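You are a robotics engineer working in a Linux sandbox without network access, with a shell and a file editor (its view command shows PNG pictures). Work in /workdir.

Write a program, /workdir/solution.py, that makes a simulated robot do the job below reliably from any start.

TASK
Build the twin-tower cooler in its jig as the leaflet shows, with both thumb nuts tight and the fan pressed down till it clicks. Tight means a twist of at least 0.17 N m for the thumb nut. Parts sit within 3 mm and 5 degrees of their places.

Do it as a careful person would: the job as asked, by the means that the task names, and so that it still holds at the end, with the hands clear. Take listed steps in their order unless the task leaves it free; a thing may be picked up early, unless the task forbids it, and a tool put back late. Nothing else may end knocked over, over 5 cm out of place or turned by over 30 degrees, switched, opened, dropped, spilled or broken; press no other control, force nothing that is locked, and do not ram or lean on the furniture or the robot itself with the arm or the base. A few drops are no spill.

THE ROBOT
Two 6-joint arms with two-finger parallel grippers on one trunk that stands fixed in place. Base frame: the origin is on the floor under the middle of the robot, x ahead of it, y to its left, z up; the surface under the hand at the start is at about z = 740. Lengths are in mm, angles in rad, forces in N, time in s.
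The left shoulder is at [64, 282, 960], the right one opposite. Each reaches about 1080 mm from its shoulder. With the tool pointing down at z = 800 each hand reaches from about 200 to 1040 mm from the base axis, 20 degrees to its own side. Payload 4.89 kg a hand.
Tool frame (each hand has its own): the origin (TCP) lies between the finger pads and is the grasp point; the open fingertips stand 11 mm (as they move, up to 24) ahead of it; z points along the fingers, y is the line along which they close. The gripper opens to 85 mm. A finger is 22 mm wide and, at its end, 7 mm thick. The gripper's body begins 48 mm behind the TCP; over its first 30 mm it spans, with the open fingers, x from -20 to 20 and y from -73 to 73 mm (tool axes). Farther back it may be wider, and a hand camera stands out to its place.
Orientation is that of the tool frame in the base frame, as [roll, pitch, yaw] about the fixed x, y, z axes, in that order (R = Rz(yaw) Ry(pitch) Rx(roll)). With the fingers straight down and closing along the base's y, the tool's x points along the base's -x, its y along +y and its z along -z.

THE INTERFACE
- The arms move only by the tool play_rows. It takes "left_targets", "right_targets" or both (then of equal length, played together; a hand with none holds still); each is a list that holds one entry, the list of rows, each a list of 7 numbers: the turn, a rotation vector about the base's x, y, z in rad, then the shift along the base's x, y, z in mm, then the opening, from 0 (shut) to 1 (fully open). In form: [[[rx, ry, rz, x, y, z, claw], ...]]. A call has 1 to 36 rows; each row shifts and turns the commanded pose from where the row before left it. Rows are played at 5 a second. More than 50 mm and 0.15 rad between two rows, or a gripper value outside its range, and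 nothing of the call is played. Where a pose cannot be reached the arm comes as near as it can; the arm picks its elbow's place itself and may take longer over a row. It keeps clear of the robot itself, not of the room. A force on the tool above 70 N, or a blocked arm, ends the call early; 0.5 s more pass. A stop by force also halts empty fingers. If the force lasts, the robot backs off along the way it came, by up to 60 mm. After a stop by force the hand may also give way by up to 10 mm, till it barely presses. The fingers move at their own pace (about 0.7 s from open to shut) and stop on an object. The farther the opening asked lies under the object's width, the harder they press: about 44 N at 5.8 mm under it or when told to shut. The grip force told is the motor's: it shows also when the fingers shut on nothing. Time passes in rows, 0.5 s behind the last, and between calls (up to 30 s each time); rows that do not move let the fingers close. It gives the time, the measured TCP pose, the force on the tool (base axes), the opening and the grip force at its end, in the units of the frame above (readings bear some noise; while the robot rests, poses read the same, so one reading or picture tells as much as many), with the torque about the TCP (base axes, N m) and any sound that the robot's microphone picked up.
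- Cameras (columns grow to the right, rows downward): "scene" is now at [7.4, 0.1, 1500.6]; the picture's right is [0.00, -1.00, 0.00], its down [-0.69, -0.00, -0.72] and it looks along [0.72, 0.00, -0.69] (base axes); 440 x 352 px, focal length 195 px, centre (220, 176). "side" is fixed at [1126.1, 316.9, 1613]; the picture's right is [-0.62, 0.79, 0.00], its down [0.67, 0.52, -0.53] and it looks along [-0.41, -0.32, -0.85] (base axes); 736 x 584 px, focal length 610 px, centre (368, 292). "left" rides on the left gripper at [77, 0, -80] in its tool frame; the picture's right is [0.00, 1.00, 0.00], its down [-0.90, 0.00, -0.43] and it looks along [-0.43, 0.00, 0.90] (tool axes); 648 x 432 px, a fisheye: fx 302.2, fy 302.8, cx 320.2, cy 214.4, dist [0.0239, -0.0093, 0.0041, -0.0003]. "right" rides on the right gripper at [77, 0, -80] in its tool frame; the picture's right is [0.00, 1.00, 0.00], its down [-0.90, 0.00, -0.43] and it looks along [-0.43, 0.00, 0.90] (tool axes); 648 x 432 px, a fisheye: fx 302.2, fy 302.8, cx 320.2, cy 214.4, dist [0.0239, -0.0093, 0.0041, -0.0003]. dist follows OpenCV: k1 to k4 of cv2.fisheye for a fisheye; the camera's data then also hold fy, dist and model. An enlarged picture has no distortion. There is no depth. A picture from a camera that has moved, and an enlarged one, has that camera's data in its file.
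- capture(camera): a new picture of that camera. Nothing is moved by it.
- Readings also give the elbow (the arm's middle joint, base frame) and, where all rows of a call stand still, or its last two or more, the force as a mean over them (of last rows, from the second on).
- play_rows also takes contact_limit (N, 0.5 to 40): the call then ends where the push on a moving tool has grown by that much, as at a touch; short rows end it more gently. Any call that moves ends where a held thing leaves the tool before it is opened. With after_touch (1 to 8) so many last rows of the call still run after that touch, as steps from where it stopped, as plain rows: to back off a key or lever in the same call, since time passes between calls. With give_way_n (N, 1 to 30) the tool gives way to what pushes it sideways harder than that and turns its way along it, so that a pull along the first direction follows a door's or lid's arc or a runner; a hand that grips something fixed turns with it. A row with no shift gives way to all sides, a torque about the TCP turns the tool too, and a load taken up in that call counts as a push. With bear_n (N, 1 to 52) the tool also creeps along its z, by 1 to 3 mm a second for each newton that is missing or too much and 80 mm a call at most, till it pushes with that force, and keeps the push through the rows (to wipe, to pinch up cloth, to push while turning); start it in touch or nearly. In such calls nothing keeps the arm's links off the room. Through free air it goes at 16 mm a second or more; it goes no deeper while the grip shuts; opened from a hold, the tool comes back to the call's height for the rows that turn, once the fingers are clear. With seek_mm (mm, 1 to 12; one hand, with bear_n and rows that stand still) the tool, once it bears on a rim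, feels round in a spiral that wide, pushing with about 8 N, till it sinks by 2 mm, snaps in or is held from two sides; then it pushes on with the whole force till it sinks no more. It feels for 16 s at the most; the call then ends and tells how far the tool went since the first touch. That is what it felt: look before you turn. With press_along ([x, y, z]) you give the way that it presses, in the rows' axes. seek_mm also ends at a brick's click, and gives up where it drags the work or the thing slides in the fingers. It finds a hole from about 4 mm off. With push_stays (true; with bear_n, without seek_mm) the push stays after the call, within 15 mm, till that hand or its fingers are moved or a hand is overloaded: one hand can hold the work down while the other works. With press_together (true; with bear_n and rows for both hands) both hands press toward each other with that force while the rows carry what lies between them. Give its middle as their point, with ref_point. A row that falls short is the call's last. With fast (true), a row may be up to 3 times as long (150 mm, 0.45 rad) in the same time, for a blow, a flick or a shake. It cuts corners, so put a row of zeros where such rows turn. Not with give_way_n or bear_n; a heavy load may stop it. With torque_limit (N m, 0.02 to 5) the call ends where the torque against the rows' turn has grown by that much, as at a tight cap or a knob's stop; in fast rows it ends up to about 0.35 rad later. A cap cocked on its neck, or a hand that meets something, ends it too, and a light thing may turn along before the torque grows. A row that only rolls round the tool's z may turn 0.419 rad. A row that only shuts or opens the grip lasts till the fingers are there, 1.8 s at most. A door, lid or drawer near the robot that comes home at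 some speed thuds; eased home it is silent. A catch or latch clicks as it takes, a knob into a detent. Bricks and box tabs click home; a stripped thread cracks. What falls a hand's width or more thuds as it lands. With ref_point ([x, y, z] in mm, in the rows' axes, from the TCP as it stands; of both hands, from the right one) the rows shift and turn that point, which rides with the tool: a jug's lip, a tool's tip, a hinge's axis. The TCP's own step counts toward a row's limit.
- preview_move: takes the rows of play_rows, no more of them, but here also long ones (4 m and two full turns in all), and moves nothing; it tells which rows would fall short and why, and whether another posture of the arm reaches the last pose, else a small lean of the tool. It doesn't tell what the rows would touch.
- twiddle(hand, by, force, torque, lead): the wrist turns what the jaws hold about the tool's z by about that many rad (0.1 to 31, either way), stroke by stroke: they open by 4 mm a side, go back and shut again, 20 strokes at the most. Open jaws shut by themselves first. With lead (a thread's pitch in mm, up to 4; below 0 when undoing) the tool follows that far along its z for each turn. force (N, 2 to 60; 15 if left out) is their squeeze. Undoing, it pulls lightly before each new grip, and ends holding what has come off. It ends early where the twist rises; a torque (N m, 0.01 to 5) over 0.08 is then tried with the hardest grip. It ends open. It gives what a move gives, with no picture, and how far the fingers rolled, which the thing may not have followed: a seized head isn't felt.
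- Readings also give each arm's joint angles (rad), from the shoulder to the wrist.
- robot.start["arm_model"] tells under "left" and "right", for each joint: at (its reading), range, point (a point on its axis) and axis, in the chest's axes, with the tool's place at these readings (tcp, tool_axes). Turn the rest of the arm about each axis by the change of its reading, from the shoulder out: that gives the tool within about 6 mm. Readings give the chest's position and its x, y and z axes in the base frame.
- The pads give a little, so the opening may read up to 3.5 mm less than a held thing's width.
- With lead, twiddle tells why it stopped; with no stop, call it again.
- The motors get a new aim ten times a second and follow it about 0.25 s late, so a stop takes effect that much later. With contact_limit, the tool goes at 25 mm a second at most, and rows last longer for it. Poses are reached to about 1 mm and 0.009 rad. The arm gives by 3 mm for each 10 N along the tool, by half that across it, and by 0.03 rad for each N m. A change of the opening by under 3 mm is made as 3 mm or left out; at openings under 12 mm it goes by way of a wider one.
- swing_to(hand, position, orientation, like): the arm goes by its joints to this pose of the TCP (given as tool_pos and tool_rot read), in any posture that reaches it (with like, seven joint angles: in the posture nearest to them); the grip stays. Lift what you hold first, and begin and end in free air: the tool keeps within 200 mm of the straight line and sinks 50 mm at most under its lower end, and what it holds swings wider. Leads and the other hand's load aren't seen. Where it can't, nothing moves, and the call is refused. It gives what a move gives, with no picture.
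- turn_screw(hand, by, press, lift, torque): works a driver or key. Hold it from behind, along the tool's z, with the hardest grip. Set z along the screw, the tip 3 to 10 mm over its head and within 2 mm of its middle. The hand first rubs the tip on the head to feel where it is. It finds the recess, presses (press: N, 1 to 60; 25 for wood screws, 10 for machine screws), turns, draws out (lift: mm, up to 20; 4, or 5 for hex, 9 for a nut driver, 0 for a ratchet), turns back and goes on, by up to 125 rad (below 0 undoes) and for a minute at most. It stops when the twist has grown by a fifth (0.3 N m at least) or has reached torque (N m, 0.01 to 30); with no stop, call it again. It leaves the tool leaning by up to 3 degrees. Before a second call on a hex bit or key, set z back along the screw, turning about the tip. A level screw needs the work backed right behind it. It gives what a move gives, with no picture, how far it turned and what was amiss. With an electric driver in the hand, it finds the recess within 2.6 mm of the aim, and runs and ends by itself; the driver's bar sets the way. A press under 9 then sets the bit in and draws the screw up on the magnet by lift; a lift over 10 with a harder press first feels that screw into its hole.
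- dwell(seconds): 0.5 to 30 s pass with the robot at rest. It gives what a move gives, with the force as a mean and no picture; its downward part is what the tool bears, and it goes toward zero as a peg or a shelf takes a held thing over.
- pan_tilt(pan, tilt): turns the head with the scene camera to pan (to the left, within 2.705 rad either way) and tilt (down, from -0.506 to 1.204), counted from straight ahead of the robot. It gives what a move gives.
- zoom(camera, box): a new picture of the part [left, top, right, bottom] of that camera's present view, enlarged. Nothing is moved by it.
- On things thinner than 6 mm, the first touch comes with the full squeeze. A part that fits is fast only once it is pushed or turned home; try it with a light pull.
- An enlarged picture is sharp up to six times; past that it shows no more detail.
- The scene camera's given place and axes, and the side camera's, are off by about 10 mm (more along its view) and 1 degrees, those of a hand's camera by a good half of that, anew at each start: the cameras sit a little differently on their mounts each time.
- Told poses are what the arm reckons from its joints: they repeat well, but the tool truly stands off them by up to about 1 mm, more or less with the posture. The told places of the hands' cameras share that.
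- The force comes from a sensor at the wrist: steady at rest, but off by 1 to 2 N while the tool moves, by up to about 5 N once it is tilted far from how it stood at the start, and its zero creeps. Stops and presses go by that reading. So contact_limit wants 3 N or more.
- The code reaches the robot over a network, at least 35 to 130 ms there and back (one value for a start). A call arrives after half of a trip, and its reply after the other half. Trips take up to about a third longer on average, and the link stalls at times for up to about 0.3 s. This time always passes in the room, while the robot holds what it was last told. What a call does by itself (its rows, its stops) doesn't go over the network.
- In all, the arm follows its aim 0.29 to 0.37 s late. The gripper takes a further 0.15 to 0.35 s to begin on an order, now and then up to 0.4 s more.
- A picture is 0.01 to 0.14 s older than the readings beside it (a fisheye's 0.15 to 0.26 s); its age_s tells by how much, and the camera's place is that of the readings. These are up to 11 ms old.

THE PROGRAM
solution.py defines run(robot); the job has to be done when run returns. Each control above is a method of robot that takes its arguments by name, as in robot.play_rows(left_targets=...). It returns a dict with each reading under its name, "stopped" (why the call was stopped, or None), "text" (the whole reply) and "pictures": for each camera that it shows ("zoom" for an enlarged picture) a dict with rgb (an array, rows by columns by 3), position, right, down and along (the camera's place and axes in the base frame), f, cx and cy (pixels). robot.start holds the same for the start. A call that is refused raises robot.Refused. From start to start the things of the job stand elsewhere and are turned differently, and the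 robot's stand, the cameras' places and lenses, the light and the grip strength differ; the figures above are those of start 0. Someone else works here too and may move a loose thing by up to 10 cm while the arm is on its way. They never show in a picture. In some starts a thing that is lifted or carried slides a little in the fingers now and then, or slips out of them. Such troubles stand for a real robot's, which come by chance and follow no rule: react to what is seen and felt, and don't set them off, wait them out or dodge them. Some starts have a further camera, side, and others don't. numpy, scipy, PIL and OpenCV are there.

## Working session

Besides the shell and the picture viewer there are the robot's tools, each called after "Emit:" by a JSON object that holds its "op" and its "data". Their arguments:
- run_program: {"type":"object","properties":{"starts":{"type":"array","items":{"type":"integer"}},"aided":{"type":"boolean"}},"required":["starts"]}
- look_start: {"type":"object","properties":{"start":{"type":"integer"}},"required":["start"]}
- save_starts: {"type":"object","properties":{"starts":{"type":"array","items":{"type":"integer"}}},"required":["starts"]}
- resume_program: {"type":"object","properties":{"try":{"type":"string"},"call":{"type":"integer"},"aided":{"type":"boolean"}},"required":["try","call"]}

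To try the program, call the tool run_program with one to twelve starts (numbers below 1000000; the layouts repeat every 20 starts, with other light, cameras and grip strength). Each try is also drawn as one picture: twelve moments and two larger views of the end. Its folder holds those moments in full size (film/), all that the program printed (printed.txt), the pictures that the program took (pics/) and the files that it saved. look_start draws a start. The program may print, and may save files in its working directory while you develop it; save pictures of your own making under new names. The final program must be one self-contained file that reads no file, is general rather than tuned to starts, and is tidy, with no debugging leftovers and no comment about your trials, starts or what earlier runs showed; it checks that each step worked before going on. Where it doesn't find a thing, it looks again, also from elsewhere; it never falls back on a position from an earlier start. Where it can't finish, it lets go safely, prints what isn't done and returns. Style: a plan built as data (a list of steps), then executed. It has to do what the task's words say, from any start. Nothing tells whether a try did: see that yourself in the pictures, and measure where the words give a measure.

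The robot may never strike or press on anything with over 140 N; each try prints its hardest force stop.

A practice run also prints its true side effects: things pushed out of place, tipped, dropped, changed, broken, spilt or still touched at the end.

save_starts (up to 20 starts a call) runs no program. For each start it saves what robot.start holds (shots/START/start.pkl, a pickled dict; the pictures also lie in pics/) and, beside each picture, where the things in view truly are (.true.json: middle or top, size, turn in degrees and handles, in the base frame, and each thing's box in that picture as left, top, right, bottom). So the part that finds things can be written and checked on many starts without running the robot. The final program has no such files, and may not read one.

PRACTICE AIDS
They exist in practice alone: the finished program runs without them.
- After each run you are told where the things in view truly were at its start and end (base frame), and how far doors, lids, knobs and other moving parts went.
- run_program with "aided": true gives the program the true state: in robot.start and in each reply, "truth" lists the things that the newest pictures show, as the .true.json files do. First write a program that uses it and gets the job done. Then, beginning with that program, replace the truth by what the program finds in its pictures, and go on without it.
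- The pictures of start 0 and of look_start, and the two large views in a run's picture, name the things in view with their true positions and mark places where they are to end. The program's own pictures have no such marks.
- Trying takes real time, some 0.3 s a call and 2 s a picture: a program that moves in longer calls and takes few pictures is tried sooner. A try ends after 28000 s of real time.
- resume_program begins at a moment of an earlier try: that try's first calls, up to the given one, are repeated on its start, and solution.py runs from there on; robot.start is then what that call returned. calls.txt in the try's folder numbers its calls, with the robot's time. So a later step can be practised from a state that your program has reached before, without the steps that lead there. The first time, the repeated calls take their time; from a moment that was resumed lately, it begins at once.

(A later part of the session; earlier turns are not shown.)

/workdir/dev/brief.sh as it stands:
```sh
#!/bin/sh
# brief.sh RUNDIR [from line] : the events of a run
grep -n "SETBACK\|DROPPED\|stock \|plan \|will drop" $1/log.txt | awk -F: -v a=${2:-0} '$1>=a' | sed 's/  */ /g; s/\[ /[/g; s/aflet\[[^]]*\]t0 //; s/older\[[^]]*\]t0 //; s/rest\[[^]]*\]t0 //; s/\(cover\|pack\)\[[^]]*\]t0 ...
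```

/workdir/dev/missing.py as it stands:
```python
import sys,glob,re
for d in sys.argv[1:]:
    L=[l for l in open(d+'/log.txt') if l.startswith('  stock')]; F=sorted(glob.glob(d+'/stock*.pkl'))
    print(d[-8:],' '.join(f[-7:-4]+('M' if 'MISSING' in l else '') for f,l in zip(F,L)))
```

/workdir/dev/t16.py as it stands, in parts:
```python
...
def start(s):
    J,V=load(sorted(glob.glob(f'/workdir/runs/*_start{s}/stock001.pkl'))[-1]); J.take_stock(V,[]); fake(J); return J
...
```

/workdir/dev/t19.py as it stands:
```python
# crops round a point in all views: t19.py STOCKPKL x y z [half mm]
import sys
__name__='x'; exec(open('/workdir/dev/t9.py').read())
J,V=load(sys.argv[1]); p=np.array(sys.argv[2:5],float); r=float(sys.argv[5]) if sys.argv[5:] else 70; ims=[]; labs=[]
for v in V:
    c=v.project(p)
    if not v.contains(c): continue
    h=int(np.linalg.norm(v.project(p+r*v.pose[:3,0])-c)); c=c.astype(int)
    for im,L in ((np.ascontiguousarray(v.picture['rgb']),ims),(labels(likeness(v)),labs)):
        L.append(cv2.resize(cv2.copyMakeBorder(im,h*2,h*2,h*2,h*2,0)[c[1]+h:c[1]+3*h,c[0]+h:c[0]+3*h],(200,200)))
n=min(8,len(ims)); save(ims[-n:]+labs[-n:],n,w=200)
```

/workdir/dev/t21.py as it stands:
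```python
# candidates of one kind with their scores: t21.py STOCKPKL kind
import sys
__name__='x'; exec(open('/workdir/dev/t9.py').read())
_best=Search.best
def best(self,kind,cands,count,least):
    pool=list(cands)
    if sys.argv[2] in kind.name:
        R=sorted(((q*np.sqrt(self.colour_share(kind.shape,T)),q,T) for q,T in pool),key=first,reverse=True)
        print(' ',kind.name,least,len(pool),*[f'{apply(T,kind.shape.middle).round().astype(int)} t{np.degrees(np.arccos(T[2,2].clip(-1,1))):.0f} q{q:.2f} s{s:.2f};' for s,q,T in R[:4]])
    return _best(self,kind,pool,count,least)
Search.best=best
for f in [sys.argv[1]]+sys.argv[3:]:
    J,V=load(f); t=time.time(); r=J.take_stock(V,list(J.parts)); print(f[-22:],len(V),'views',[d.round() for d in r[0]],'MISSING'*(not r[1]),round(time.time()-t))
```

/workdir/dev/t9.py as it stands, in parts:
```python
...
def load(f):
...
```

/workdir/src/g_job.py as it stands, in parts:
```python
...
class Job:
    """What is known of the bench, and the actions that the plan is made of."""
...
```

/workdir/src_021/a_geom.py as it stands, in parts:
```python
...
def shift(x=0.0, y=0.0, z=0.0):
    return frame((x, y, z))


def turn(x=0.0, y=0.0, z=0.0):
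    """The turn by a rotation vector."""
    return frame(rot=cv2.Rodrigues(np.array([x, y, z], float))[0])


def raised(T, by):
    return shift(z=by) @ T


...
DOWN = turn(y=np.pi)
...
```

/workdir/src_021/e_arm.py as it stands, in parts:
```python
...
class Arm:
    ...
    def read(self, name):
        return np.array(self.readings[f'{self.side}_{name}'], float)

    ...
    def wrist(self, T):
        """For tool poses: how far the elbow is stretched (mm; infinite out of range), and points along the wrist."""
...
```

Emit:
{"op": "run_program", "data": {"starts": [320,326,311,312,313,314,315,316], "aided": true}}

```text
start 320: the program ran to its end; ended at 2632 s after 798 calls; force stops 0; side effects: none; picture: runs/022_start320/film.png
truly, at the start (base frame, mm): grooved base middle [645.0, -44.0, 754.0], turned -91.0 degrees; clamp block middle [654.0, 48.0, 750.0], turned 82.0 degrees; u-shaped heat pipe middle [858.0, 272.0, 801.0], turned -90.0 degrees; u-shaped heat pipe middle [924.0, 272.0, 801.0], turned -90.0 degrees; fin pack middle [652.0, -182.0, 755.0], turned -87.0 degrees; fin pack middle [965.0, -12.0, 755.0], turned -100.0 degrees; fin pack middle [866.0, -122.0, 755.0], turned 8.0 degrees; fin pack middle [987.0, -231.0, 755.0], turned -96.0 degrees; tower cover middle [857.0, -346.0, 747.0], turned 26.0 degrees; tower cover middle [776.0, -223.0, 747.0], turned 98.0 degrees; thumb nut middle [642.0, -363.0, 751.0], turned 132.0 degrees; thumb nut middle [640.0, -260.0, 751.0], turned 11.0 degrees; tower fan middle [754.0, 160.0, 775.0], turned -24.0 degrees; fan rest middle [716.0, 168.0, 753.0], turned -59.0 degrees
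truly, at the end (base frame, mm): grooved base middle [830.0, 50.0, 764.0], turned -89.0 degrees; clamp block middle [830.0, 50.0, 770.0], turned 91.0 degrees; u-shaped heat pipe middle [820.0, 50.0, 809.0], turned 90.0 degrees; u-shaped heat pipe middle [842.0, 50.0, 809.0], turned -90.0 degrees; fin pack middle [831.0, 97.0, 839.0], turned -89.0 degrees; fin pack middle [830.0, 96.0, 809.0], turned -90.0 degrees; fin pack middle [831.0, 4.0, 809.0], turned 93.0 degrees; fin pack middle [831.0, 4.0, 839.0], turned -87.0 degrees; tower cover middle [831.0, 4.0, 861.0], turned 93.0 degrees; tower cover middle [831.0, 96.0, 861.0], turned -89.0 degrees; thumb nut middle [863.0, 50.0, 781.0], turned -152.0 degrees; thumb nut middle [797.0, 49.0, 781.0], turned 21.0 degrees; tower fan middle [830.0, 50.0, 823.0], turned 90.0 degrees
Setback: test drop
Setback: test drop
Setback: a part slipped out of the right hand
Setback: a part slipped out of the right hand
Setback: test drop
The cooler is built.

start 326: the program ran to its end; ended at 2513 s after 799 calls; force stops 0; side effects: tow fan on the floor; tow fan was dropped, not set down; tow clamp was dropped, not set down; tow nut1 was dropped, not set down; picture: runs/022_start326/film.png
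truly, at the start (base frame, mm): grooved base middle [637.0, 84.0, 754.0], turned -81.0 degrees; clamp block middle [570.0, -99.0, 750.0], turned 127.0 degrees; u-shaped heat pipe middle [791.0, 259.0, 801.0], turned -87.0 degrees; u-shaped heat pipe middle [857.0, 262.0, 801.0], turned -87.0 degrees; fin pack middle [795.0, -168.0, 755.0], turned 127.0 degrees; fin pack middle [665.0, -289.0, 755.0], turned -123.0 degrees; fin pack middle [685.0, -139.0, 755.0], turned 27.0 degrees; fin pack middle [862.0, -343.0, 755.0], turned 145.0 degrees; tower cover middle [624.0, -6.0, 747.0], turned -122.0 degrees; tower cover middle [576.0, -202.0, 747.0], turned -59.0 degrees; thumb nut middle [869.0, -91.0, 751.0], turned -149.0 degrees; thumb nut middle [587.0, -381.0, 751.0], turned -100.0 degrees; tower fan middle [708.0, 160.0, 768.0], turned -92.0 degrees; fan rest middle [673.0, 218.0, 753.0], turned -92.0 degrees
truly, at the end (base frame, mm): grooved base middle [780.0, 0.0, 764.0], turned -89.0 degrees; clamp block middle [780.0, 0.0, 770.0], turned 90.0 degrees; u-shaped heat pipe middle [791.0, 1.0, 809.0], turned -90.0 degrees; u-shaped heat pipe middle [769.0, 0.0, 809.0], turned -90.0 degrees; fin pack middle [780.0, -46.0, 809.0], turned 90.0 degrees; fin pack middle [780.0, 46.0, 839.0], turned -90.0 degrees; fin pack middle [780.0, 46.0, 809.0], turned 91.0 degrees; fin pack middle [781.0, -46.0, 839.0], turned 91.0 degrees; tower cover middle [780.0, 47.0, 861.0], turned 90.0 degrees; tower cover middle [781.0, -46.0, 861.0], turned 91.0 degrees; thumb nut middle [747.0, 0.0, 781.0], turned -80.0 degrees; thumb nut middle [813.0, 0.0, 781.0], turned 139.0 degrees; tower fan middle [607.0, 240.0, 19.0], turned -77.0 degrees
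Setback: test drop
Setback: test drop
Setback: test drop
Setback: test drop
Setback: test drop
Setback: no fan is to be seen
Setback: no fan is to be seen
Setback: no fan is to be seen
Setback: no fan is to be seen
Setback: no fan is to be seen
Not done: mount fan, press fan

start 311: the program ran to its end; ended at 1480 s after 513 calls; force stops 0; side effects: none; picture: runs/022_start311/film.png
truly, at the start (base frame, mm): grooved base middle [570.0, 170.0, 754.0], turned -164.0 degrees; clamp block middle [536.0, 70.0, 750.0], turned -93.0 degrees; u-shaped heat pipe middle [710.0, 281.0, 801.0], turned -81.0 degrees; u-shaped heat pipe middle [775.0, 290.0, 801.0], turned -81.0 degrees; fin pack middle [552.0, -55.0, 755.0], turned -138.0 degrees; fin pack middle [666.0, -355.0, 755.0], turned 7.0 degrees; fin pack middle [685.0, -104.0, 755.0], turned -16.0 degrees; fin pack middle [755.0, -301.0, 755.0], turned -155.0 degrees; tower cover middle [591.0, -239.0, 747.0], turned 67.0 degrees; tower cover middle [464.0, -109.0, 747.0], turned 153.0 degrees; thumb nut middle [763.0, -105.0, 751.0], turned 22.0 degrees; thumb nut middle [640.0, 191.0, 751.0], turned -145.0 degrees; tower fan middle [503.0, 300.0, 775.0], turned 38.0 degrees; pipe holder middle [754.0, 287.0, 760.0], turned -81.0 degrees; fan rest middle [479.0, 272.0, 753.0], turned -86.0 degrees
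truly, at the end (base frame, mm): grooved base middle [680.0, 50.0, 764.0], turned -89.0 degrees; clamp block middle [680.0, 50.0, 770.0], turned -89.0 degrees; u-shaped heat pipe middle [692.0, 50.0, 809.0], turned -90.0 degrees; u-shaped heat pipe middle [670.0, 50.0, 809.0], turned -90.0 degrees; fin pack middle [680.0, 96.0, 809.0], turned -90.0 degrees; fin pack middle [682.0, 4.0, 839.0], turned 89.0 degrees; fin pack middle [681.0, 4.0, 809.0], turned -91.0 degrees; fin pack middle [681.0, 96.0, 839.0], turned -89.0 degrees; tower cover middle [682.0, 4.0, 861.0], turned -91.0 degrees; tower cover middle [682.0, 96.0, 861.0], turned 91.0 degrees; thumb nut middle [713.0, 50.0, 781.0], turned 92.0 degrees; thumb nut middle [647.0, 50.0, 781.0], turned -66.0 degrees; tower fan middle [680.0, 50.0, 823.0], turned -90.0 degrees; fan rest middle [479.0, 272.0, 753.0], turned -86.0 degrees
Setback: test drop
Setback: a part slipped out of the left hand
Setback: test drop
Setback: the fan is not seen in its seat
The cooler is built.

start 312: the program ran to its end; ended at 2197 s after 718 calls; force stops 0; side effects: tow pipe0 was dropped, not set down; tow clamp was dropped, not set down; tow pack0 was dropped, not set down; picture: runs/022_start312/film.png
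truly, at the start (base frame, mm): grooved base middle [415.0, 151.0, 754.0], turned 180.0 degrees; clamp block middle [474.0, 13.0, 750.0], turned -167.0 degrees; u-shaped heat pipe middle [644.0, 229.0, 801.0], turned -117.0 degrees; u-shaped heat pipe middle [702.0, 198.0, 801.0], turned -117.0 degrees; fin pack middle [735.0, -274.0, 755.0], turned -164.0 degrees; fin pack middle [452.0, -113.0, 755.0], turned 65.0 degrees; fin pack middle [601.0, -266.0, 755.0], turned 39.0 degrees; fin pack middle [759.0, 69.0, 755.0], turned -23.0 degrees; tower cover middle [574.0, -147.0, 747.0], turned 140.0 degrees; tower cover middle [742.0, -114.0, 747.0], turned 91.0 degrees; thumb nut middle [552.0, -49.0, 751.0], turned -144.0 degrees; thumb nut middle [433.0, -179.0, 751.0], turned -8.0 degrees; tower fan middle [525.0, 144.0, 775.0], turned -58.0 degrees; fan rest middle [500.0, 181.0, 753.0], turned -97.0 degrees; pipe holder middle [683.0, 208.0, 760.0], turned -117.0 degrees
truly, at the end (base frame, mm): grooved base middle [630.0, 0.0, 764.0], turned 91.0 degrees; clamp block middle [630.0, 0.0, 770.0], turned -89.0 degrees; u-shaped heat pipe middle [619.0, 0.0, 809.0], turned 90.0 degrees; u-shaped heat pipe middle [641.0, 0.0, 809.0], turned -90.0 degrees; fin pack middle [630.0, -46.0, 839.0], turned -90.0 degrees; fin pack middle [630.0, -46.0, 809.0], turned 90.0 degrees; fin pack middle [629.0, 47.0, 839.0], turned 89.0 degrees; fin pack middle [629.0, 46.0, 809.0], turned -91.0 degrees; tower cover middle [629.0, -46.0, 861.0], turned 89.0 degrees; tower cover middle [629.0, 47.0, 861.0], turned 90.0 degrees; thumb nut middle [597.0, -1.0, 781.0], turned -70.0 degrees; thumb nut middle [663.0, 0.0, 781.0], turned 67.0 degrees; tower fan middle [630.0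, 0.0, 824.0], turned -91.0 degrees
Setback: test drop
Setback: test drop
Setback: test drop
Setback: test drop
Setback: test drop
Setback: test drop
Setback: no fan is to be seen
Setback: no fan is to be seen
Setback: no fan is to be seen
Setback: no fan is to be seen
Setback: no fan is to be seen
Not done: mount fan, press fan

start 313: the program ran to its end; ended at 1663 s after 529 calls; force stops 0; side effects: none; picture: runs/022_start313/film.png
truly, at the start (base frame, mm): grooved base middle [518.0, -205.0, 754.0], turned -157.0 degrees; clamp block middle [518.0, 16.0, 750.0], turned -31.0 degrees; u-shaped heat pipe middle [688.0, 166.0, 801.0], turned -64.0 degrees; u-shaped heat pipe middle [747.0, 195.0, 801.0], turned -64.0 degrees; fin pack middle [624.0, -195.0, 755.0], turned 175.0 degrees; fin pack middle [686.0, -362.0, 755.0], turned -130.0 degrees; fin pack middle [535.0, -332.0, 755.0], turned 121.0 degrees; fin pack middle [768.0, -198.0, 755.0], turned -46.0 degrees; tower cover middle [575.0, -86.0, 747.0], turned 63.0 degrees; tower cover middle [791.0, -315.0, 747.0], turned -179.0 degrees; thumb nut middle [514.0, -450.0, 751.0], turned -158.0 degrees; thumb nut middle [632.0, -293.0, 751.0], turned 20.0 degrees; tower fan middle [762.0, -46.0, 767.0], turned -2.0 degrees; fan rest middle [560.0, 165.0, 753.0], turned -90.0 degrees; pipe holder middle [728.0, 185.0, 760.0], turned -64.0 degrees
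truly, at the end (base frame, mm): grooved base middle [680.0, -50.0, 764.0], turned 91.0 degrees; clamp block middle [680.0, -50.0, 770.0], turned 91.0 degrees; u-shaped heat pipe middle [691.0, -50.0, 809.0], turned -90.0 degrees; u-shaped heat pipe middle [669.0, -50.0, 809.0], turned 90.0 degrees; fin pack middle [681.0, -96.0, 809.0], turned 90.0 degrees; fin pack middle [680.0, -4.0, 839.0], turned -90.0 degrees; fin pack middle [681.0, -96.0, 839.0], turned 90.0 degrees; fin pack middle [680.0, -4.0, 809.0], turned -90.0 degrees; tower cover middle [680.0, -4.0, 861.0], turned 90.0 degrees; tower cover middle [680.0, -96.0, 861.0], turned -90.0 degrees; thumb nut middle [713.0, -50.0, 781.0], turned -91.0 degrees; thumb nut middle [647.0, -50.0, 781.0], turned 120.0 degrees; tower fan middle [680.0, -50.0, 823.0], turned -90.0 degrees
Setback: test drop
Setback: test drop
Setback: test drop
The cooler is built.

start 314: the program ran to its end; ended at 1835 s after 602 calls; force stops 0; side effects: none; picture: runs/022_start314/film.png
truly, at the start (base frame, mm): grooved base middle [465.0, 189.0, 754.0], turned -14.0 degrees; clamp block middle [585.0, 166.0, 750.0], turned -104.0 degrees; u-shaped heat pipe middle [670.0, 245.0, 801.0], turned -84.0 degrees; u-shaped heat pipe middle [736.0, 252.0, 801.0], turned -84.0 degrees; fin pack middle [759.0, -77.0, 755.0], turned -154.0 degrees; fin pack middle [505.0, -159.0, 755.0], turned -174.0 degrees; fin pack middle [501.0, -1.0, 755.0], turned -43.0 degrees; fin pack middle [715.0, -218.0, 755.0], turned -56.0 degrees; tower cover middle [644.0, -108.0, 747.0], turned -5.0 degrees; tower cover middle [485.0, -323.0, 747.0], turned -106.0 degrees; thumb nut middle [569.0, -63.0, 751.0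], turned -75.0 degrees; thumb nut middle [599.0, -230.0, 751.0], turned -35.0 degrees; tower fan middle [488.0, 90.0, 759.0], turned -63.0 degrees; pipe holder middle [715.0, 250.0, 760.0], turned -84.0 degrees; fan rest middle [560.0, 265.0, 753.0], turned -90.0 degrees
truly, at the end (base frame, mm): grooved base middle [680.0, 50.0, 764.0], turned -90.0 degrees; clamp block middle [679.0, 50.0, 770.0], turned -89.0 degrees; u-shaped heat pipe middle [691.0, 50.0, 809.0], turned -90.0 degrees; u-shaped heat pipe middle [669.0, 50.0, 809.0], turned -90.0 degrees; fin pack middle [680.0, 95.0, 809.0], turned -90.0 degrees; fin pack middle [681.0, 95.0, 839.0], turned -90.0 degrees; fin pack middle [681.0, 4.0, 809.0], turned 90.0 degrees; fin pack middle [681.0, 3.0, 839.0], turned -90.0 degrees; tower cover middle [681.0, 95.0, 861.0], turned -91.0 degrees; tower cover middle [682.0, 4.0, 861.0], turned 89.0 degrees; thumb nut middle [647.0, 50.0, 781.0], turned 42.0 degrees; thumb nut middle [713.0, 50.0, 781.0], turned 40.0 degrees; tower fan middle [679.0, 50.0, 823.0], turned 90.0 degrees
Setback: test drop
Setback: test drop
Setback: a part slipped out of the left hand
Setback: a part slipped out of the right hand
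Setback: test drop
Setback: a part slipped out of the right hand
Setback: test drop
The cooler is built.

start 315: the program ran to its end; ended at 2443 s after 883 calls; force stops 0; side effects: none; picture: runs/022_start315/film.png
truly, at the start (base frame, mm): grooved base middle [581.0, 256.0, 754.0], turned 76.0 degrees; clamp block middle [533.0, 104.0, 750.0], turned 107.0 degrees; u-shaped heat pipe middle [683.0, 350.0, 801.0], turned -85.0 degrees; u-shaped heat pipe middle [748.0, 355.0, 801.0], turned -85.0 degrees; fin pack middle [560.0, -134.0, 755.0], turned 138.0 degrees; fin pack middle [685.0, -222.0, 755.0], turned 6.0 degrees; fin pack middle [786.0, -56.0, 755.0], turned -28.0 degrees; fin pack middle [604.0, -318.0, 755.0], turned 149.0 degrees; tower cover middle [881.0, -206.0, 747.0], turned 141.0 degrees; tower cover middle [653.0, -77.0, 747.0], turned 123.0 degrees; thumb nut middle [639.0, 187.0, 751.0], turned 2.0 degrees; thumb nut middle [796.0, -216.0, 751.0], turned 62.0 degrees; tower fan middle [518.0, 358.0, 759.0], turned 173.0 degrees; fan rest middle [601.0, 385.0, 753.0], turned -66.0 degrees; pipe holder middle [727.0, 354.0, 760.0], turned -85.0 degrees
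truly, at the end (base frame, mm): grooved base middle [730.0, 100.0, 764.0], turned 91.0 degrees; clamp block middle [730.0, 99.0, 770.0], turned 90.0 degrees; u-shaped heat pipe middle [719.0, 99.0, 809.0], turned -90.0 degrees; u-shaped heat pipe middle [741.0, 99.0, 809.0], turned -90.0 degrees; fin pack middle [730.0, 53.0, 809.0], turned 90.0 degrees; fin pack middle [718.0, 104.0, 830.0], turned 90.0 degrees; fin pack middle [730.0, 146.0, 809.0], turned -90.0 degrees; fin pack middle [606.0, -321.0, 755.0], turned 148.0 degrees; tower cover middle [881.0, -206.0, 747.0], turned 141.0 degrees; tower cover middle [653.0, -77.0, 747.0], turned 123.0 degrees; thumb nut middle [697.0, 100.0, 781.0], turned -85.0 degrees; thumb nut middle [763.0, 100.0, 781.0], turned 137.0 degrees; tower fan middle [518.0, 358.0, 759.0], turned 173.0 degrees; fan rest middle [601.0, 385.0, 753.0], turned -66.0 degrees
Setback: test drop
Setback: the thumb nut is not where it was
Setback: test drop
Setback: the fin pack does not go in
Setback: the fin pack does not go in
Setback: the fin pack does not go in
Setback: the fin pack does not go in
Setback: the fin pack does not go in
Not done: mount fin pack, mount tower cover, mount fan, press fan

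start 316: the program ran to its end; ended at 1205 s after 451 calls; force stops 0; side effects: none; picture: runs/022_start316/film.png
truly, at the start (base frame, mm): grooved base middle [662.0, 47.0, 754.0], turned 62.0 degrees; clamp block middle [693.0, -158.0, 750.0], turned -144.0 degrees; u-shaped heat pipe middle [829.0, 244.0, 801.0], turned -87.0 degrees; u-shaped heat pipe middle [895.0, 247.0, 801.0], turned -87.0 degrees; fin pack middle [725.0, -323.0, 755.0], turned -148.0 degrees; fin pack middle [952.0, -62.0, 755.0], turned 2.0 degrees; fin pack middle [779.0, -171.0, 755.0], turned -9.0 degrees; fin pack middle [934.0, -332.0, 755.0], turned 89.0 degrees; tower cover middle [958.0, -155.0, 747.0], turned 33.0 degrees; tower cover middle [633.0, -271.0, 747.0], turned -139.0 degrees; thumb nut middle [744.0, -253.0, 751.0], turned 33.0 degrees; thumb nut middle [616.0, -107.0, 751.0], turned 156.0 degrees; tower fan middle [875.0, -6.0, 775.0], turned -16.0 degrees; fan rest middle [710.0, 215.0, 753.0], turned -90.0 degrees
truly, at the end (base frame, mm): grooved base middle [830.0, 0.0, 764.0], turned 90.0 degrees; clamp block middle [830.0, 0.0, 770.0], turned -90.0 degrees; u-shaped heat pipe middle [840.0, 0.0, 809.0], turned -90.0 degrees; u-shaped heat pipe middle [818.0, 0.0, 809.0], turned -90.0 degrees; fin pack middle [725.0, -323.0, 755.0], turned -148.0 degrees; fin pack middle [952.0, -62.0, 755.0], turned 2.0 degrees; fin pack middle [779.0, -171.0, 755.0], turned -9.0 degrees; fin pack middle [934.0, -332.0, 755.0], turned 89.0 degrees; tower cover middle [958.0, -155.0, 747.0], turned 33.0 degrees; tower cover middle [633.0, -271.0, 747.0], turned -139.0 degrees; thumb nut middle [797.0, -1.0, 781.0], turned -88.0 degrees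; thumb nut middle [863.0, 0.0, 787.0], turned -161.0 degrees; tower fan middle [708.0, 355.0, 759.0], turned 0.0 degrees
Setback: test drop
Setback: test drop
Setback: no thumb nut is to be seen
Setback: the jig is out of reach
Setback: the jig is out of reach
Setback: the jig is out of reach
Setback: the jig is out of reach
Setback: the jig is out of reach
Setback: the jig is out of reach
Not done: run down thumb nut, tighten thumb nut, mount fin pack, mount tower cover, mount fan, press fan
```

```bash
cd /workdir && dev/brief.sh runs/022_start316 0 260 | tail -28; grep -n "run_down" -A12 runs/022_start316/log.txt | cut -c1-200 | head -50
```

```text
181: plan thumb nut right w23.6 from [616 -107 773] [-0 0 0] to [798 -0.1 803.3] [-0 0 90] final=True 3.9s
192:!! DROPPED at row 12
193:!! SETBACK test drop
210: stock fan[710 355 758]t90 b nut[744 -254 752]t0 b nut[755 -59 750]t69 DOUBTS [array([755., -59., 750])] 21s
215: stock fan[710 355 758]t90 b nut[744 -253 752]t0 b nut[755 -59 750]t70 DOUBTS [array([755., -59., 750])] 41s
218: plan thumb nut None 4.7s
219: plan thumb nut None 3.7s
221: plan thumb nut None 1.6s
222: plan thumb nut None 1.9s
239: stock fan[710 356 757]t90 b nut[744 -254 752]t0 b nut[691 -26 751]t160 DOUBTS [array([691., -26., 751])] MISSING 28s
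257: stock fan[710 355 758]t90 b nut[744 -254 752]t0 DOUBTS [array([694., -26., 752])] MISSING 53s
259: plan thumb nut right w23.6 from [744 -254 774] [-0 0 30] to [798 -0.1 803.3] [0 0 -90] final=True 2.7s
302:!! SETBACK no thumb nut is to be seen
319: stock fan[710 356 758]t90 b nut[691 -26 751]t159 DOUBTS [array([691., -26., 751])] MISSING 26s
337: stock fan[710 355 759]t90 b nut[694 -28 752]t90 DOUBTS [array([694., -28., 752])] 65s
340: plan thumb nut right w23.6 from [677 -21 768] [-9 -44 -22] to [708.5 -14.7 770.4] [24 41 -57] final=False 7.2s
358: plan thumb nut right w23.6 from [700 0 773] [0 0 -0] to [864 -0.2 803.3] [-0 0 90] final=True 4.1s
379:!! SETBACK the jig is out of reach
396: stock fan[710 355 758]t90 DOUBTS [] 2s
399:!! SETBACK the jig is out of reach
415: stock fan[712 358 756]t90 DOUBTS [] 1s
418:!! SETBACK the jig is out of reach
434: stock fan[711 356 757]t90 DOUBTS [] 1s
437:!! SETBACK the jig is out of reach
453: stock fan[709 355 759]t90 DOUBTS [] 1s
456:!! SETBACK the jig is out of reach
472: stock fan[710 355 758]t90 DOUBTS [] 3s
475:!! SETBACK the jig is out of reach
279:> run_down thumb nut
280-  [673.7] r play n=8  -> [797.8  -0.  851.5] [ -0.2  -0.1 -66.3] F[ 0.9  0.3 -0.2] M0.02 w33.7 g0.0  
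281-    fit over asm q=0.63 moved [-0.3 -0.5 -0.1] [-0.   0.1  0.2] pic 27
282-  [675.1] r play n=3  -> [797.4  -0.3 831.2] [ -0.    0.2 -65.9] F[-0.2 -0.1 -1.2] M0.01 w33.7 g0.1  
283-  [677.6] r play n=9 {'contact_limit': 8.0} -> [797.6  -0.4 806.3] [ -0.    0.2 -65.9] F[ 0.1  0.3 -0.3] M0.03 w33.7 g0.2  
284-  [689.0] r play n=32 {'torque_limit': 0.1} -> [797.9  -0.6 806.1] [  0.1  -0.1 -66.2] F[ 0.6  0.1 -0.7] M0.02 w34.3 g0.0  
285-  [699.9] r play n=32 {'torque_limit': 0.1} -> [797.1  -0.6 805.8] [  0.1  -0.1 -65.9] F[-0.6  0.8 -0.7] M0.02 w34.3 g0.0  
286-  [711.1] r play n=32 {'torque_limit': 0.1} -> [797.6  -0.9 806. ] [  0.   -0.2 -66. ] F[-0.1  0.6 -1.3] M0.03 w34.3 g0.0  
287-  [722.2] r play n=32 {'torque_limit': 0.1} -> [797.4  -0.7 806.2] [  0.   -0.2 -66.3] F[ 0.1  0.6 -0.5] M0.01 w34.3 g0.1  
288-  [734.1] r play n=32 {'torque_limit': 0.1} -> [798.1  -0.8 806.5] [ -0.1  -0.2 -66.3] F[ 0.3  1.  -0.1] M0.01 w34.3 g0.1  
289-  [746.6] r play n=32 {'torque_limit': 0.1} -> [797.6  -1.1 806.5] [ -0.1  -0.  -66.3] F[ 0.5  0.2 -0.8] M0.01 w33.7 g0.0  
290-  [759.3] r play n=32 {'torque_limit': 0.1} -> [797.5  -0.3 806.2] [ -0.2  -0.2 -66.2] F[-0.1  0.3 -0.5] M0.03 w34.3 g0.0  
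291-  [770.2] r play n=32 {'torque_limit': 0.1} -> [798.1  -0.4 806.4] [ -0.2  -0.2 -66.3] F[ 0.  -0.1 -1. ] M0.02 w33.7 g0.1  
--
378:> run_down thumb nut
379-!! SETBACK the jig is out of reach
380-> recover
381-  [1015.5] r play n=1  -> [863.4  -0.  854.8] [ 0.1 -0.1 90.2] F[-0.1  0.8 -1.7] M0.02 w33.7 g0.0  
382-  [1016.6] r play n=2  -> [863.4  -0.  854.8] [ 0.1 -0.1 90.2] F[-0.4  0.7 -1.7] M0.03 w33.7 g0.1  
383-  [1019.2] r play n=9 {'contact_limit': 20} -> [863.3   0.1 894.3] [ 0.1 -0.1 90.2] F[ 0.   0.6 -1. ] M0.02 w33.7 g0.0  
384-> survey
385-  [1024.9] r play n=25  -> [ 398.9 -520.1 1100.3] [-0.2  0.3 -0. ] F[ 0.3  1.  -1. ] M0.03 w33.7 g0.1  
386-  [1027.4] l play n=9  -> [ 520.9  399.6 1099.8] [-0. -0.  0.] F[-0.4  0.2 -0.5] M0.0 w84.8 g0.0  
387-  [1030.8] l play n=13  -> [ 829.2  399.9 1099.6] [  0.1 -11.3  -0. ] F[0.2 1.1 0.2] M-0.05 w84.8 g0.1  
388-  [1034.0] l play n=12  -> [ 829.7  130.1 1099.8] [  0.1 -11.4  -0. ] F[0.2 1.2 0.1] M-0.04 w84.8 g0.1  
389-  [1037.3] l play n=13  -> [ 520.3  130.4 1099.8] [-0.2 -0.1  0.1] F[ 0.5 -0.1 -0.5] M-0.01 w84.8 g0.1  
390-  [1041.3] l play n=16  -> [ 399.8  520.1 1099.9] [-0.1  0.  -0. ] F[ 0.7 -0.3 -0.5] M-0.01 w84.8 g0.1  
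--
398:> run_down thumb nut
399-!! SETBACK the jig is out of reach
400-> recover
401-  [1056.6] r play n=1  -> [ 520.2 -130.2 1099.8] [0.1 0.1 0. ] F[-0.4  0.9 -0.6] M0.03 w85.1 g0.0  
402-  [1057.7] r play n=2  -> [ 520.2 -130.2 1099.7] [0.1 0.1 0. ] F[-0.5  0.5 -0.7] M0.03 w85.1 g0.1  
403-> survey
404-  [1061.5] r play n=16  -> [ 399.5 -520.2 1099.6] [-0.1  0.  -0. ] F[-0.8  0.8 -0.4] M0.02 w85.1 g0.1  
405-  [1064.0] l play n=9  -> [ 520.7  399.8 1100. ] [ 0.3 -0.  -0. ] F[ 0.6  0.8 -0.7] M-0.02 w84.8 g0.0  
406-  [1067.4] l play n=13  -> [ 830.4  399.9 1099.7] [  0.1 -11.5   0.1] F[0.  0.5 0.3] M-0.03 w84.8 g0.1  
407-  [1070.5] l play n=12  -> [ 828.9  130.5 1099.9] [ -0.4 -11.5  -0.4] F[0.4 0.8 0.5] M-0.04 w84.8 g0.1  
408-  [1073.9] l play n=13  -> [ 520.3  130.  1099.8] [0.2 0.3 0. ] F[ 0.5  0.1 -0.6] M-0.01 w84.8 g0.1  
409-  [1077.9] l play n=16  -> [ 400.4  520.  1100.1] [-0.1  0.  -0. ] F[ 0.5  0.1 -1.1] M-0.02 w84.8 g0.0  
410-  [1080.4] r play n=9  -> [ 520.5 -400.6 1100.4] [-0.1 -0.1 -0. ] F[-0.6  0.  -1. ] M0.03 w85.1 g0.1  
--
417:> run_down thumb nut
418-!! SETBACK the jig is out of reach
419-> recover
420-  [1092.3] r play n=1  -> [ 520.8 -129.3 1100.5] [ 0.  -0.2  0. ] F[-0.2  1.3 -0.6] M0.02 w85.1 g0.0  
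421-  [1093.4] r play n=2  -> [ 520.8 -129.3 1100.5] [ 0.  -0.2  0. ] F[-0.3  1.6 -0.9] M0.02 w85.1 g0.0  
422-> survey
423-  [1097.3] r play n=16  -> [ 399.  -520.7 1100.2] [ 0. -0. -0.] F[-0.1  1.6 -0.9] M0.03 w85.1 g0.0  
424-  [1099.8] l play n=9  -> [ 519.4  399.4 1099.7] [-0.1 -0.1 -0. ] F[ 0.3  0.2 -0.3] M-0.03 w84.8 g0.0  
```

```bash
cd /workdir && grep -n "DROPPED\|SETBACK\|  stock\|  truth\|  plan" runs/022_start315/log.txt | tail -24 | sed 's/  */ /g; s/\[ /[/g' | cut -c1-330;  echo; grep -n "DROPPED\|SETBACK\|  stock\|  truth\|  plan" runs/022_start312/log.txt | tail -22 | head -8 | sed 's/  */ /g; s/\[ /[/g' | cut -c1-330
```

```text
485: stock aflet[988 105 874]t0 older[727 352 760]t0 rest[601 385 752]t0 fan[518 357 759]t90 cover[880 -206 748]t0 cover[652 -77 748]t0 pack[602 -317 756]t0 DOUBTS [] MISSING 33s
486: truth base[730 100 764]t0 pack[604 -318 755]t0 pack[715 105 830]t41 pack[730 146 809]t0 pack[730 53 809]t0 pipe[719 99 809]t0 pipe[741 100 809]t0 rest[601 385 753]t0 aflet[987 106 873]t0 arton[1065 -400 795]t0 b nut[697 99 781]t0 b nut[763 100 781]t0 block[730 99 770]t0 cover[653 -77 747]t0 cover[881 -206 747]t0 older[727 3
488: plan fin pack right w50 from [602. -317. 768.] [-0. 0. 59.] to [729.8 145.1 851.1] [0. 0. -0.] final=True 0.6s
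541:!! SETBACK the fin pack does not go in
563: stock aflet[987 105 874]t0 older[726 352 760]t0 rest[601 385 752]t0 fan[518 357 759]t90 cover[879 -206 748]t0 cover[652 -77 748]t0 pack[602 -318 756]t0 DOUBTS [array([602., -318., 756.])] MISSING 25s
582: stock aflet[987 105 875]t0 older[726 352 761]t0 rest[601 385 752]t0 fan[517 357 760]t90 cover[879 -206 748]t0 cover[652 -77 748]t0 pack[602 -318 756]t0 DOUBTS [array([602., -318., 756.])] MISSING 46s
583: truth base[730 100 764]t0 pack[604 -318 755]t0 pack[715 104 830]t36 pack[730 146 809]t0 pack[730 53 809]t0 pipe[719 99 809]t0 pipe[741 99 809]t0 rest[601 385 753]t0 aflet[987 106 873]t0 arton[1065 -400 795]t0 b nut[697 100 781]t0 b nut[763 100 781]t0 block[730 99 770]t0 cover[653 -77 747]t0 cover[881 -206 747]t0 older[727 3
585: plan fin pack right w50 from [602. -318. 768.] [0. 0. -121.] to [729.8 145.1 851.1] [0. 0. -0.] final=True 1.1s
638:!! SETBACK the fin pack does not go in
660: stock aflet[987 105 875]t0 older[727 352 760]t0 rest[601 385 752]t0 fan[518 357 759]t90 cover[880 -206 748]t0 cover[652 -77 748]t0 pack[604 -318 756]t0 DOUBTS [array([604., -318., 756.])] MISSING 31s
679: stock aflet[988 105 875]t0 older[727 352 760]t0 rest[601 385 752]t0 fan[517 357 759]t90 cover[880 -206 748]t0 cover[652 -76 748]t0 pack[603 -318 756]t0 DOUBTS [array([603., -318., 756.])] MISSING 35s
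680: truth base[730 100 764]t0 pack[605 -319 755]t0 pack[715 103 830]t34 pack[730 146 809]t0 pack[730 53 809]t0 pipe[719 99 809]t0 pipe[741 99 809]t0 rest[601 385 753]t0 aflet[987 106 873]t0 arton[1065 -400 795]t0 b nut[697 100 781]t0 b nut[763 100 781]t0 block[730 99 770]t0 cover[653 -77 747]t0 cover[881 -206 747]t0 older[727 3
682: plan fin pack right w56 from [603. -318. 767.] [0. 0. -31.] to [729.8 145.1 849.9] [0. 0. -90.] final=True 0.5s
735:!! SETBACK the fin pack does not go in
757: stock aflet[987 106 875]t0 older[726 352 760]t0 rest[601 385 752]t0 fan[518 357 759]t90 cover[880 -206 748]t0 cover[652 -77 748]t0 pack[605 -319 755]t0 DOUBTS [array([605., -319., 755.])] MISSING 22s
776: stock aflet[987 106 876]t0 older[727 352 760]t0 rest[601 385 752]t0 fan[518 357 759]t90 cover[880 -206 748]t0 cover[652 -77 748]t0 pack[604 -319 756]t0 DOUBTS [array([604., -319., 756.])] MISSING 38s
777: truth base[730 100 764]t0 pack[606 -320 755]t0 pack[716 104 830]t37 pack[729 53 809]t0 pack[730 146 809]t0 pipe[719 99 809]t0 pipe[741 99 809]t0 rest[601 385 753]t0 aflet[987 106 873]t0 arton[1065 -400 795]t0 b nut[697 100 781]t0 b nut[763 100 781]t0 block[730 99 770]t0 cover[653 -77 747]t0 cover[881 -206 747]t0 older[727 3
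779: plan fin pack right w50 from [604. -319. 768.] [-0. 0. 59.] to [729.8 145.1 851.1] [0. 0. -0.] final=True 0.6s
832:!! SETBACK the fin pack does not go in
854: stock aflet[987 106 876]t0 older[727 352 760]t0 rest[601 385 752]t0 fan[517 357 759]t90 cover[880 -206 748]t0 cover[652 -77 748]t0 pack[605 -319 755]t0 DOUBTS [array([605., -319., 755.])] MISSING 22s
873: stock aflet[987 106 876]t0 older[727 352 760]t0 rest[601 385 752]t0 fan[517 357 759]t90 cover[880 -206 748]t0 cover[652 -77 748]t0 pack[605 -319 756]t0 DOUBTS [array([605., -319., 756.])] MISSING 45s
874: truth base[730 100 764]t0 pack[607 -320 755]t0 pack[717 104 830]t34 pack[730 146 809]t0 pack[730 53 809]t0 pipe[719 99 809]t0 pipe[741 99 809]t0 rest[601 385 753]t0 aflet[987 106 873]t0 arton[1065 -400 795]t0 b nut[697 100 781]t0 b nut[763 100 781]t0 block[730 100 770]t0 cover[653 -77 747]t0 cover[881 -206 747]t0 older[727 
876: plan fin pack right w50 from [605. -319. 768.] [0. 0. -121.] to [729.8 145.1 851.1] [0. 0. -0.] final=True 0.6s
929:!! SETBACK the fin pack does not go in

600:!! DROPPED at row 22
601:!! SETBACK test drop
617: stock aflet[927 41 874]t0 older[683 208 760]t0 rest[500 181 752]t0 DOUBTS [] MISSING 18s
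633: stock aflet[925 41 876]t0 older[683 208 760]t0 rest[500 182 753]t0 DOUBTS [array([631., 1., 824.])] MISSING 43s
634: truth base[630 0 764]t0 pack[629 46 809]t0 pack[629 47 839]t0 pack[630 -46 809]t0 pack[630 -46 839]t180 pipe[619 0 809]t1 pipe[641 0 809]t1 rest[500 181 753]t0 roll[1170 470 820]t0 aflet[925 41 873]t0 arton[965 -500 795]t0 arton[970 505 795]t0 b nut[597 -1 781]t0 b nut[663 0 781]t0 block[630 0 770]t0 cover[629 -46 861]t0 co
636:!! SETBACK no fan is to be seen
651: stock aflet[927 41 875]t0 older[683 208 760]t0 rest[500 182 753]t0 DOUBTS [] MISSING 20s
667: stock aflet[925 41 876]t0 older[684 208 760]t0 rest[500 182 753]t0 DOUBTS [array([631., 1., 824.])] MISSING 33s
```

```bash
cd /workdir && cat > dev/t38.py <<'EOF'
import sys
__name__='x'; exec(open('/workdir/dev/t9.py').read())
for f in sorted(glob.glob('shots/*/start.pkl'))[:30]:
    s=pickle.load(open(f,'rb')); print(np.round(s['chest position'],1),end=' ')
print(s['arm_model']['right']['point'],s['arm_model']['right']['tcp'])
J=Job(Rb); c=pickle.load(open('runs/022_start316/cal.pkl','rb')); print(c['jig'][:3,3])
for x in (863,864,865):
  for yaw in (-66,114,-90,90,0):
    T=shift(x,0,806)@turn(z=np.radians(yaw))@DOWN
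    print(x,yaw,[[round(float(a.wrist(raised(T,u))[0]),1) for u in (0,45,60,70)] for a in J.arms])
EOF
python dev/t38.py; grep -h "fall short\|fell short\|short" runs/02*/log.txt | cut -c1-250 | head
```

```text
[  0.1   0.1 960.1] [ -0.    0.1 959.9] [  0.   -0.1 960. ] [  0.2  -0.  960.1] [  0.    0.1 959.9] [  0.2  -0.  960. ] [ -0.   0. 960.] [  0.   -0.1 959.9] [  0.    0.  960.1] [  0.  -0. 960.] [ -0.1  -0.3 960. ] [  0.1  -0.  960. ] [  0.   -0.  959.9] [  0.1  -0.1 960. ] [  0.1  -0.  960. ] [  0.2  -0.1 959.8] [ -0.    0.1 960. ] [  0.1  -0.  959.9] [ -0.1  -0.  959.9] [  0.1  -0.1 960.1] [ -0.    0.1 960.1] [ -0.1   0.  959.9] [ -0.    0.1 960. ] [  0.1   0.1 960. ] [ -0.1  -0.1 960.1] [ -0.1   0.  960.1] [  0.1  -0.2 960. ] [  0.   -0.  959.9] [[60.0, -420.0, 0.0], [47.6, -282.6, 0.0], [47.6, -282.6, 0.0], [92.2, -410.1, 423.7], [479.7, -375.0, 375.9], [468.2, -248.5, 375.9], [567.9, -239.5, 275.9]] [567.9, -239.5, 133.8]
[831.03  -0.11 740.  ]
863 -66 [[801.0, 807.2, 809.8, 811.7], [800.9, 807.1, 809.7, 811.6]]
863 114 [[801.0, 807.2, 809.8, 811.7], [800.9, 807.1, 809.7, 811.6]]
863 -90 [[801.0, 807.2, 809.8, 811.7], [800.9, 807.1, 809.7, 811.6]]
863 90 [[801.0, 807.2, 809.8, 811.7], [800.9, 807.1, 809.7, 811.6]]
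863 0 [[801.0, 807.2, 809.8, 811.7], [800.9, 807.1, 809.7, 811.6]]
864 -66 [[801.9, 808.1, 810.7, 812.6], [801.8, 808.0, 810.6, 812.5]]
864 114 [[801.9, 808.1, 810.7, 812.6], [801.8, 808.0, 810.6, 812.5]]
864 -90 [[801.9, 808.1, 810.7, 812.6], [801.8, 808.0, 810.6, 812.5]]
864 90 [[801.9, 808.1, 810.7, 812.6], [801.8, 808.0, 810.6, 812.5]]
864 0 [[801.9, 808.1, 810.7, 812.6], [801.8, 808.0, 810.6, 812.5]]
865 -66 [[802.8, 809.0, 811.6, 813.5], [802.7, 808.9, 811.5, 813.4]]
865 114 [[802.8, 809.0, 811.6, 813.5], [802.7, 808.9, 811.5, 813.4]]
865 -90 [[802.8, 809.0, 811.6, 813.5], [802.7, 808.9, 811.5, 813.4]]
865 90 [[802.8, 809.0, 811.6, 813.5], [802.7, 808.9, 811.5, 813.4]]
865 0 [[802.8, 809.0, 811.6, 813.5], [802.7, 808.9, 811.5, 813.4]]
```

```bash
cd /workdir && python dev/missing.py runs/022_start312 runs/022_start315 runs/022_start316 runs/022_start311; grep -n "not seen in its seat" -B12 runs/022_start311/log.txt | cut -c1-220
```

```text
start312 001 002 006 007 015 016 022 023 045 046 054 055 067M 068M 069M 070M 071M 072M 073M 074M 075M 076M
start315 001 015 016M 017M 018M 024 025 052M 053M 061M 062M 070M 071M 079M 080M 088M 089M
start316 001 014 015 020 021 022M 023M 029M 030 037 038 039 040 041
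start311 001 045 046 050 051 059 060 066M 067
549-    fit line_up asm q=0.55 moved [1.6 2.6 0.2] [-0.   0.1  0.2] 
550-  [1302.9] r play n=4  -> [681.8  38.1 982. ] [ 35.5 -35.3  84.7] F[-2.2  0.5 -3.8] M-0.23 w26.1 g36.4  
551-    locate line_up fan q=0.73 [0.73, 0.74, 0.75, 0.74, 0.74, 0.74] moved [-0.  -0.  -0.1] [-0.1 -0.  -0. ] pic 64 0.4s
552-    fit line_up asm q=0.57 moved [-0.5  0.3 -0.1] [-0.   0.1  0.2] 
553-  [1304.6] r play n=3  -> [680.8  38.3 976.2] [ 36.  -34.9  84.9] F[-1.7  0.3 -3.1] M-0.17 w26.1 g36.2  
554-  [1311.9] r play n=33 {'contact_limit': 8.0} -> [680.4  38.4 883.6] [ 36.1 -34.8  84.9] F[-3.7 -0.2  3.1] M-0.21 w26.1 g36.9  
555-  [1313.8] r play n=1  -> [680.3  38.3 883.7] [ 36.  -34.8  84.9] F[-2.3  0.1 -2.4] M-0.23 w36.0 g0.0  
556-  [1314.9] r play n=2  -> [680.3  38.3 883.7] [ 36.  -34.8  84.9] F[-2.2  0.3 -2.9] M-0.23 w36.0 g0.0  
557-  [1316.6] r play n=5  -> [681.3   6.6 912.6] [ 36.  -34.8  84.9] F[-1.9  0.7 -2.3] M-0.2 w36.0 g0.0  
558-  [1317.9] r play n=3  -> [681.5   5.9 915.4] [ 35.9 -34.8  84.8] F[-1.6  0.3 -2.4] M-0.17 w36.0 g0.1  
559-    fit inspect asm q=0.58 moved [0.6 2.7 0.8] [-0.   0.2  0.3] 
560-    locate inspect fan q=0.00 [0.0, 0.0, 0.0, 0.0, 0.0, 0.0] moved [-0.7 -0.1  0. ] [ 0.  -0.1  0. ] pic 65 0.1s
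561:!! SETBACK the fan is not seen in its seat
```

```bash
cd /workdir && python dev/t21.py runs/022_start312/stock068.pkl fan runs/022_start312/stock067.pkl runs/022_start311/stock067.pkl; python dev/t19.py runs/022_start312/stock068.pkl 630 0 860 100; cp m.png m1.png; python dev/t19.py runs/022_start315/stock053.pkl 715 105 830 100; cp m.png m2.png;  python dev/t19.py runs/022_start316/stock023.pkl 692 -27 751 40; python - <<'EOF'
import cv2,numpy as np
I=[cv2.imread(f'/workdir/{n}.png') for n in ('m1','m2','m')]; w=max(i.shape[1] for i in I)
cv2.imwrite('/workdir/m.png',np.vstack([cv2.copyMakeBorder(i,0,0,0,w-i.shape[1],0) for i in I]))
EOF
```

```text
  fan 0.5 0
  fan rest 0.4 1 [500 182 753] t0 q0.78 s0.71;
  fan 0.4 17 [631   1 824] t1 q0.65 s0.36; [631   1 824] t1 q0.65 s0.36; [631   1 824] t1 q0.65 s0.36; [631   1 824] t1 q0.65 s0.36;
_start312/stock068.pkl 19 views [array([631.,   1., 824.])] MISSING 32
  fan 0.5 0
  fan rest 0.4 1 [500 181 752] t0 q0.80 s0.74;
  fan 0.4 0
_start312/stock067.pkl 8 views [] MISSING 16
  fan 0.5 0
  fan rest 0.4 1 [479 271 751] t0 q0.78 s0.71;
  fan 0.4 25 [679  50 824] t0 q0.60 s0.50; [679  50 824] t0 q0.60 s0.50; [679  50 824] t0 q0.60 s0.50; [679  50 824] t0 q0.60 s0.50;
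_start311/stock067.pkl 19 views [array([679.,  50., 824.])]  34
```

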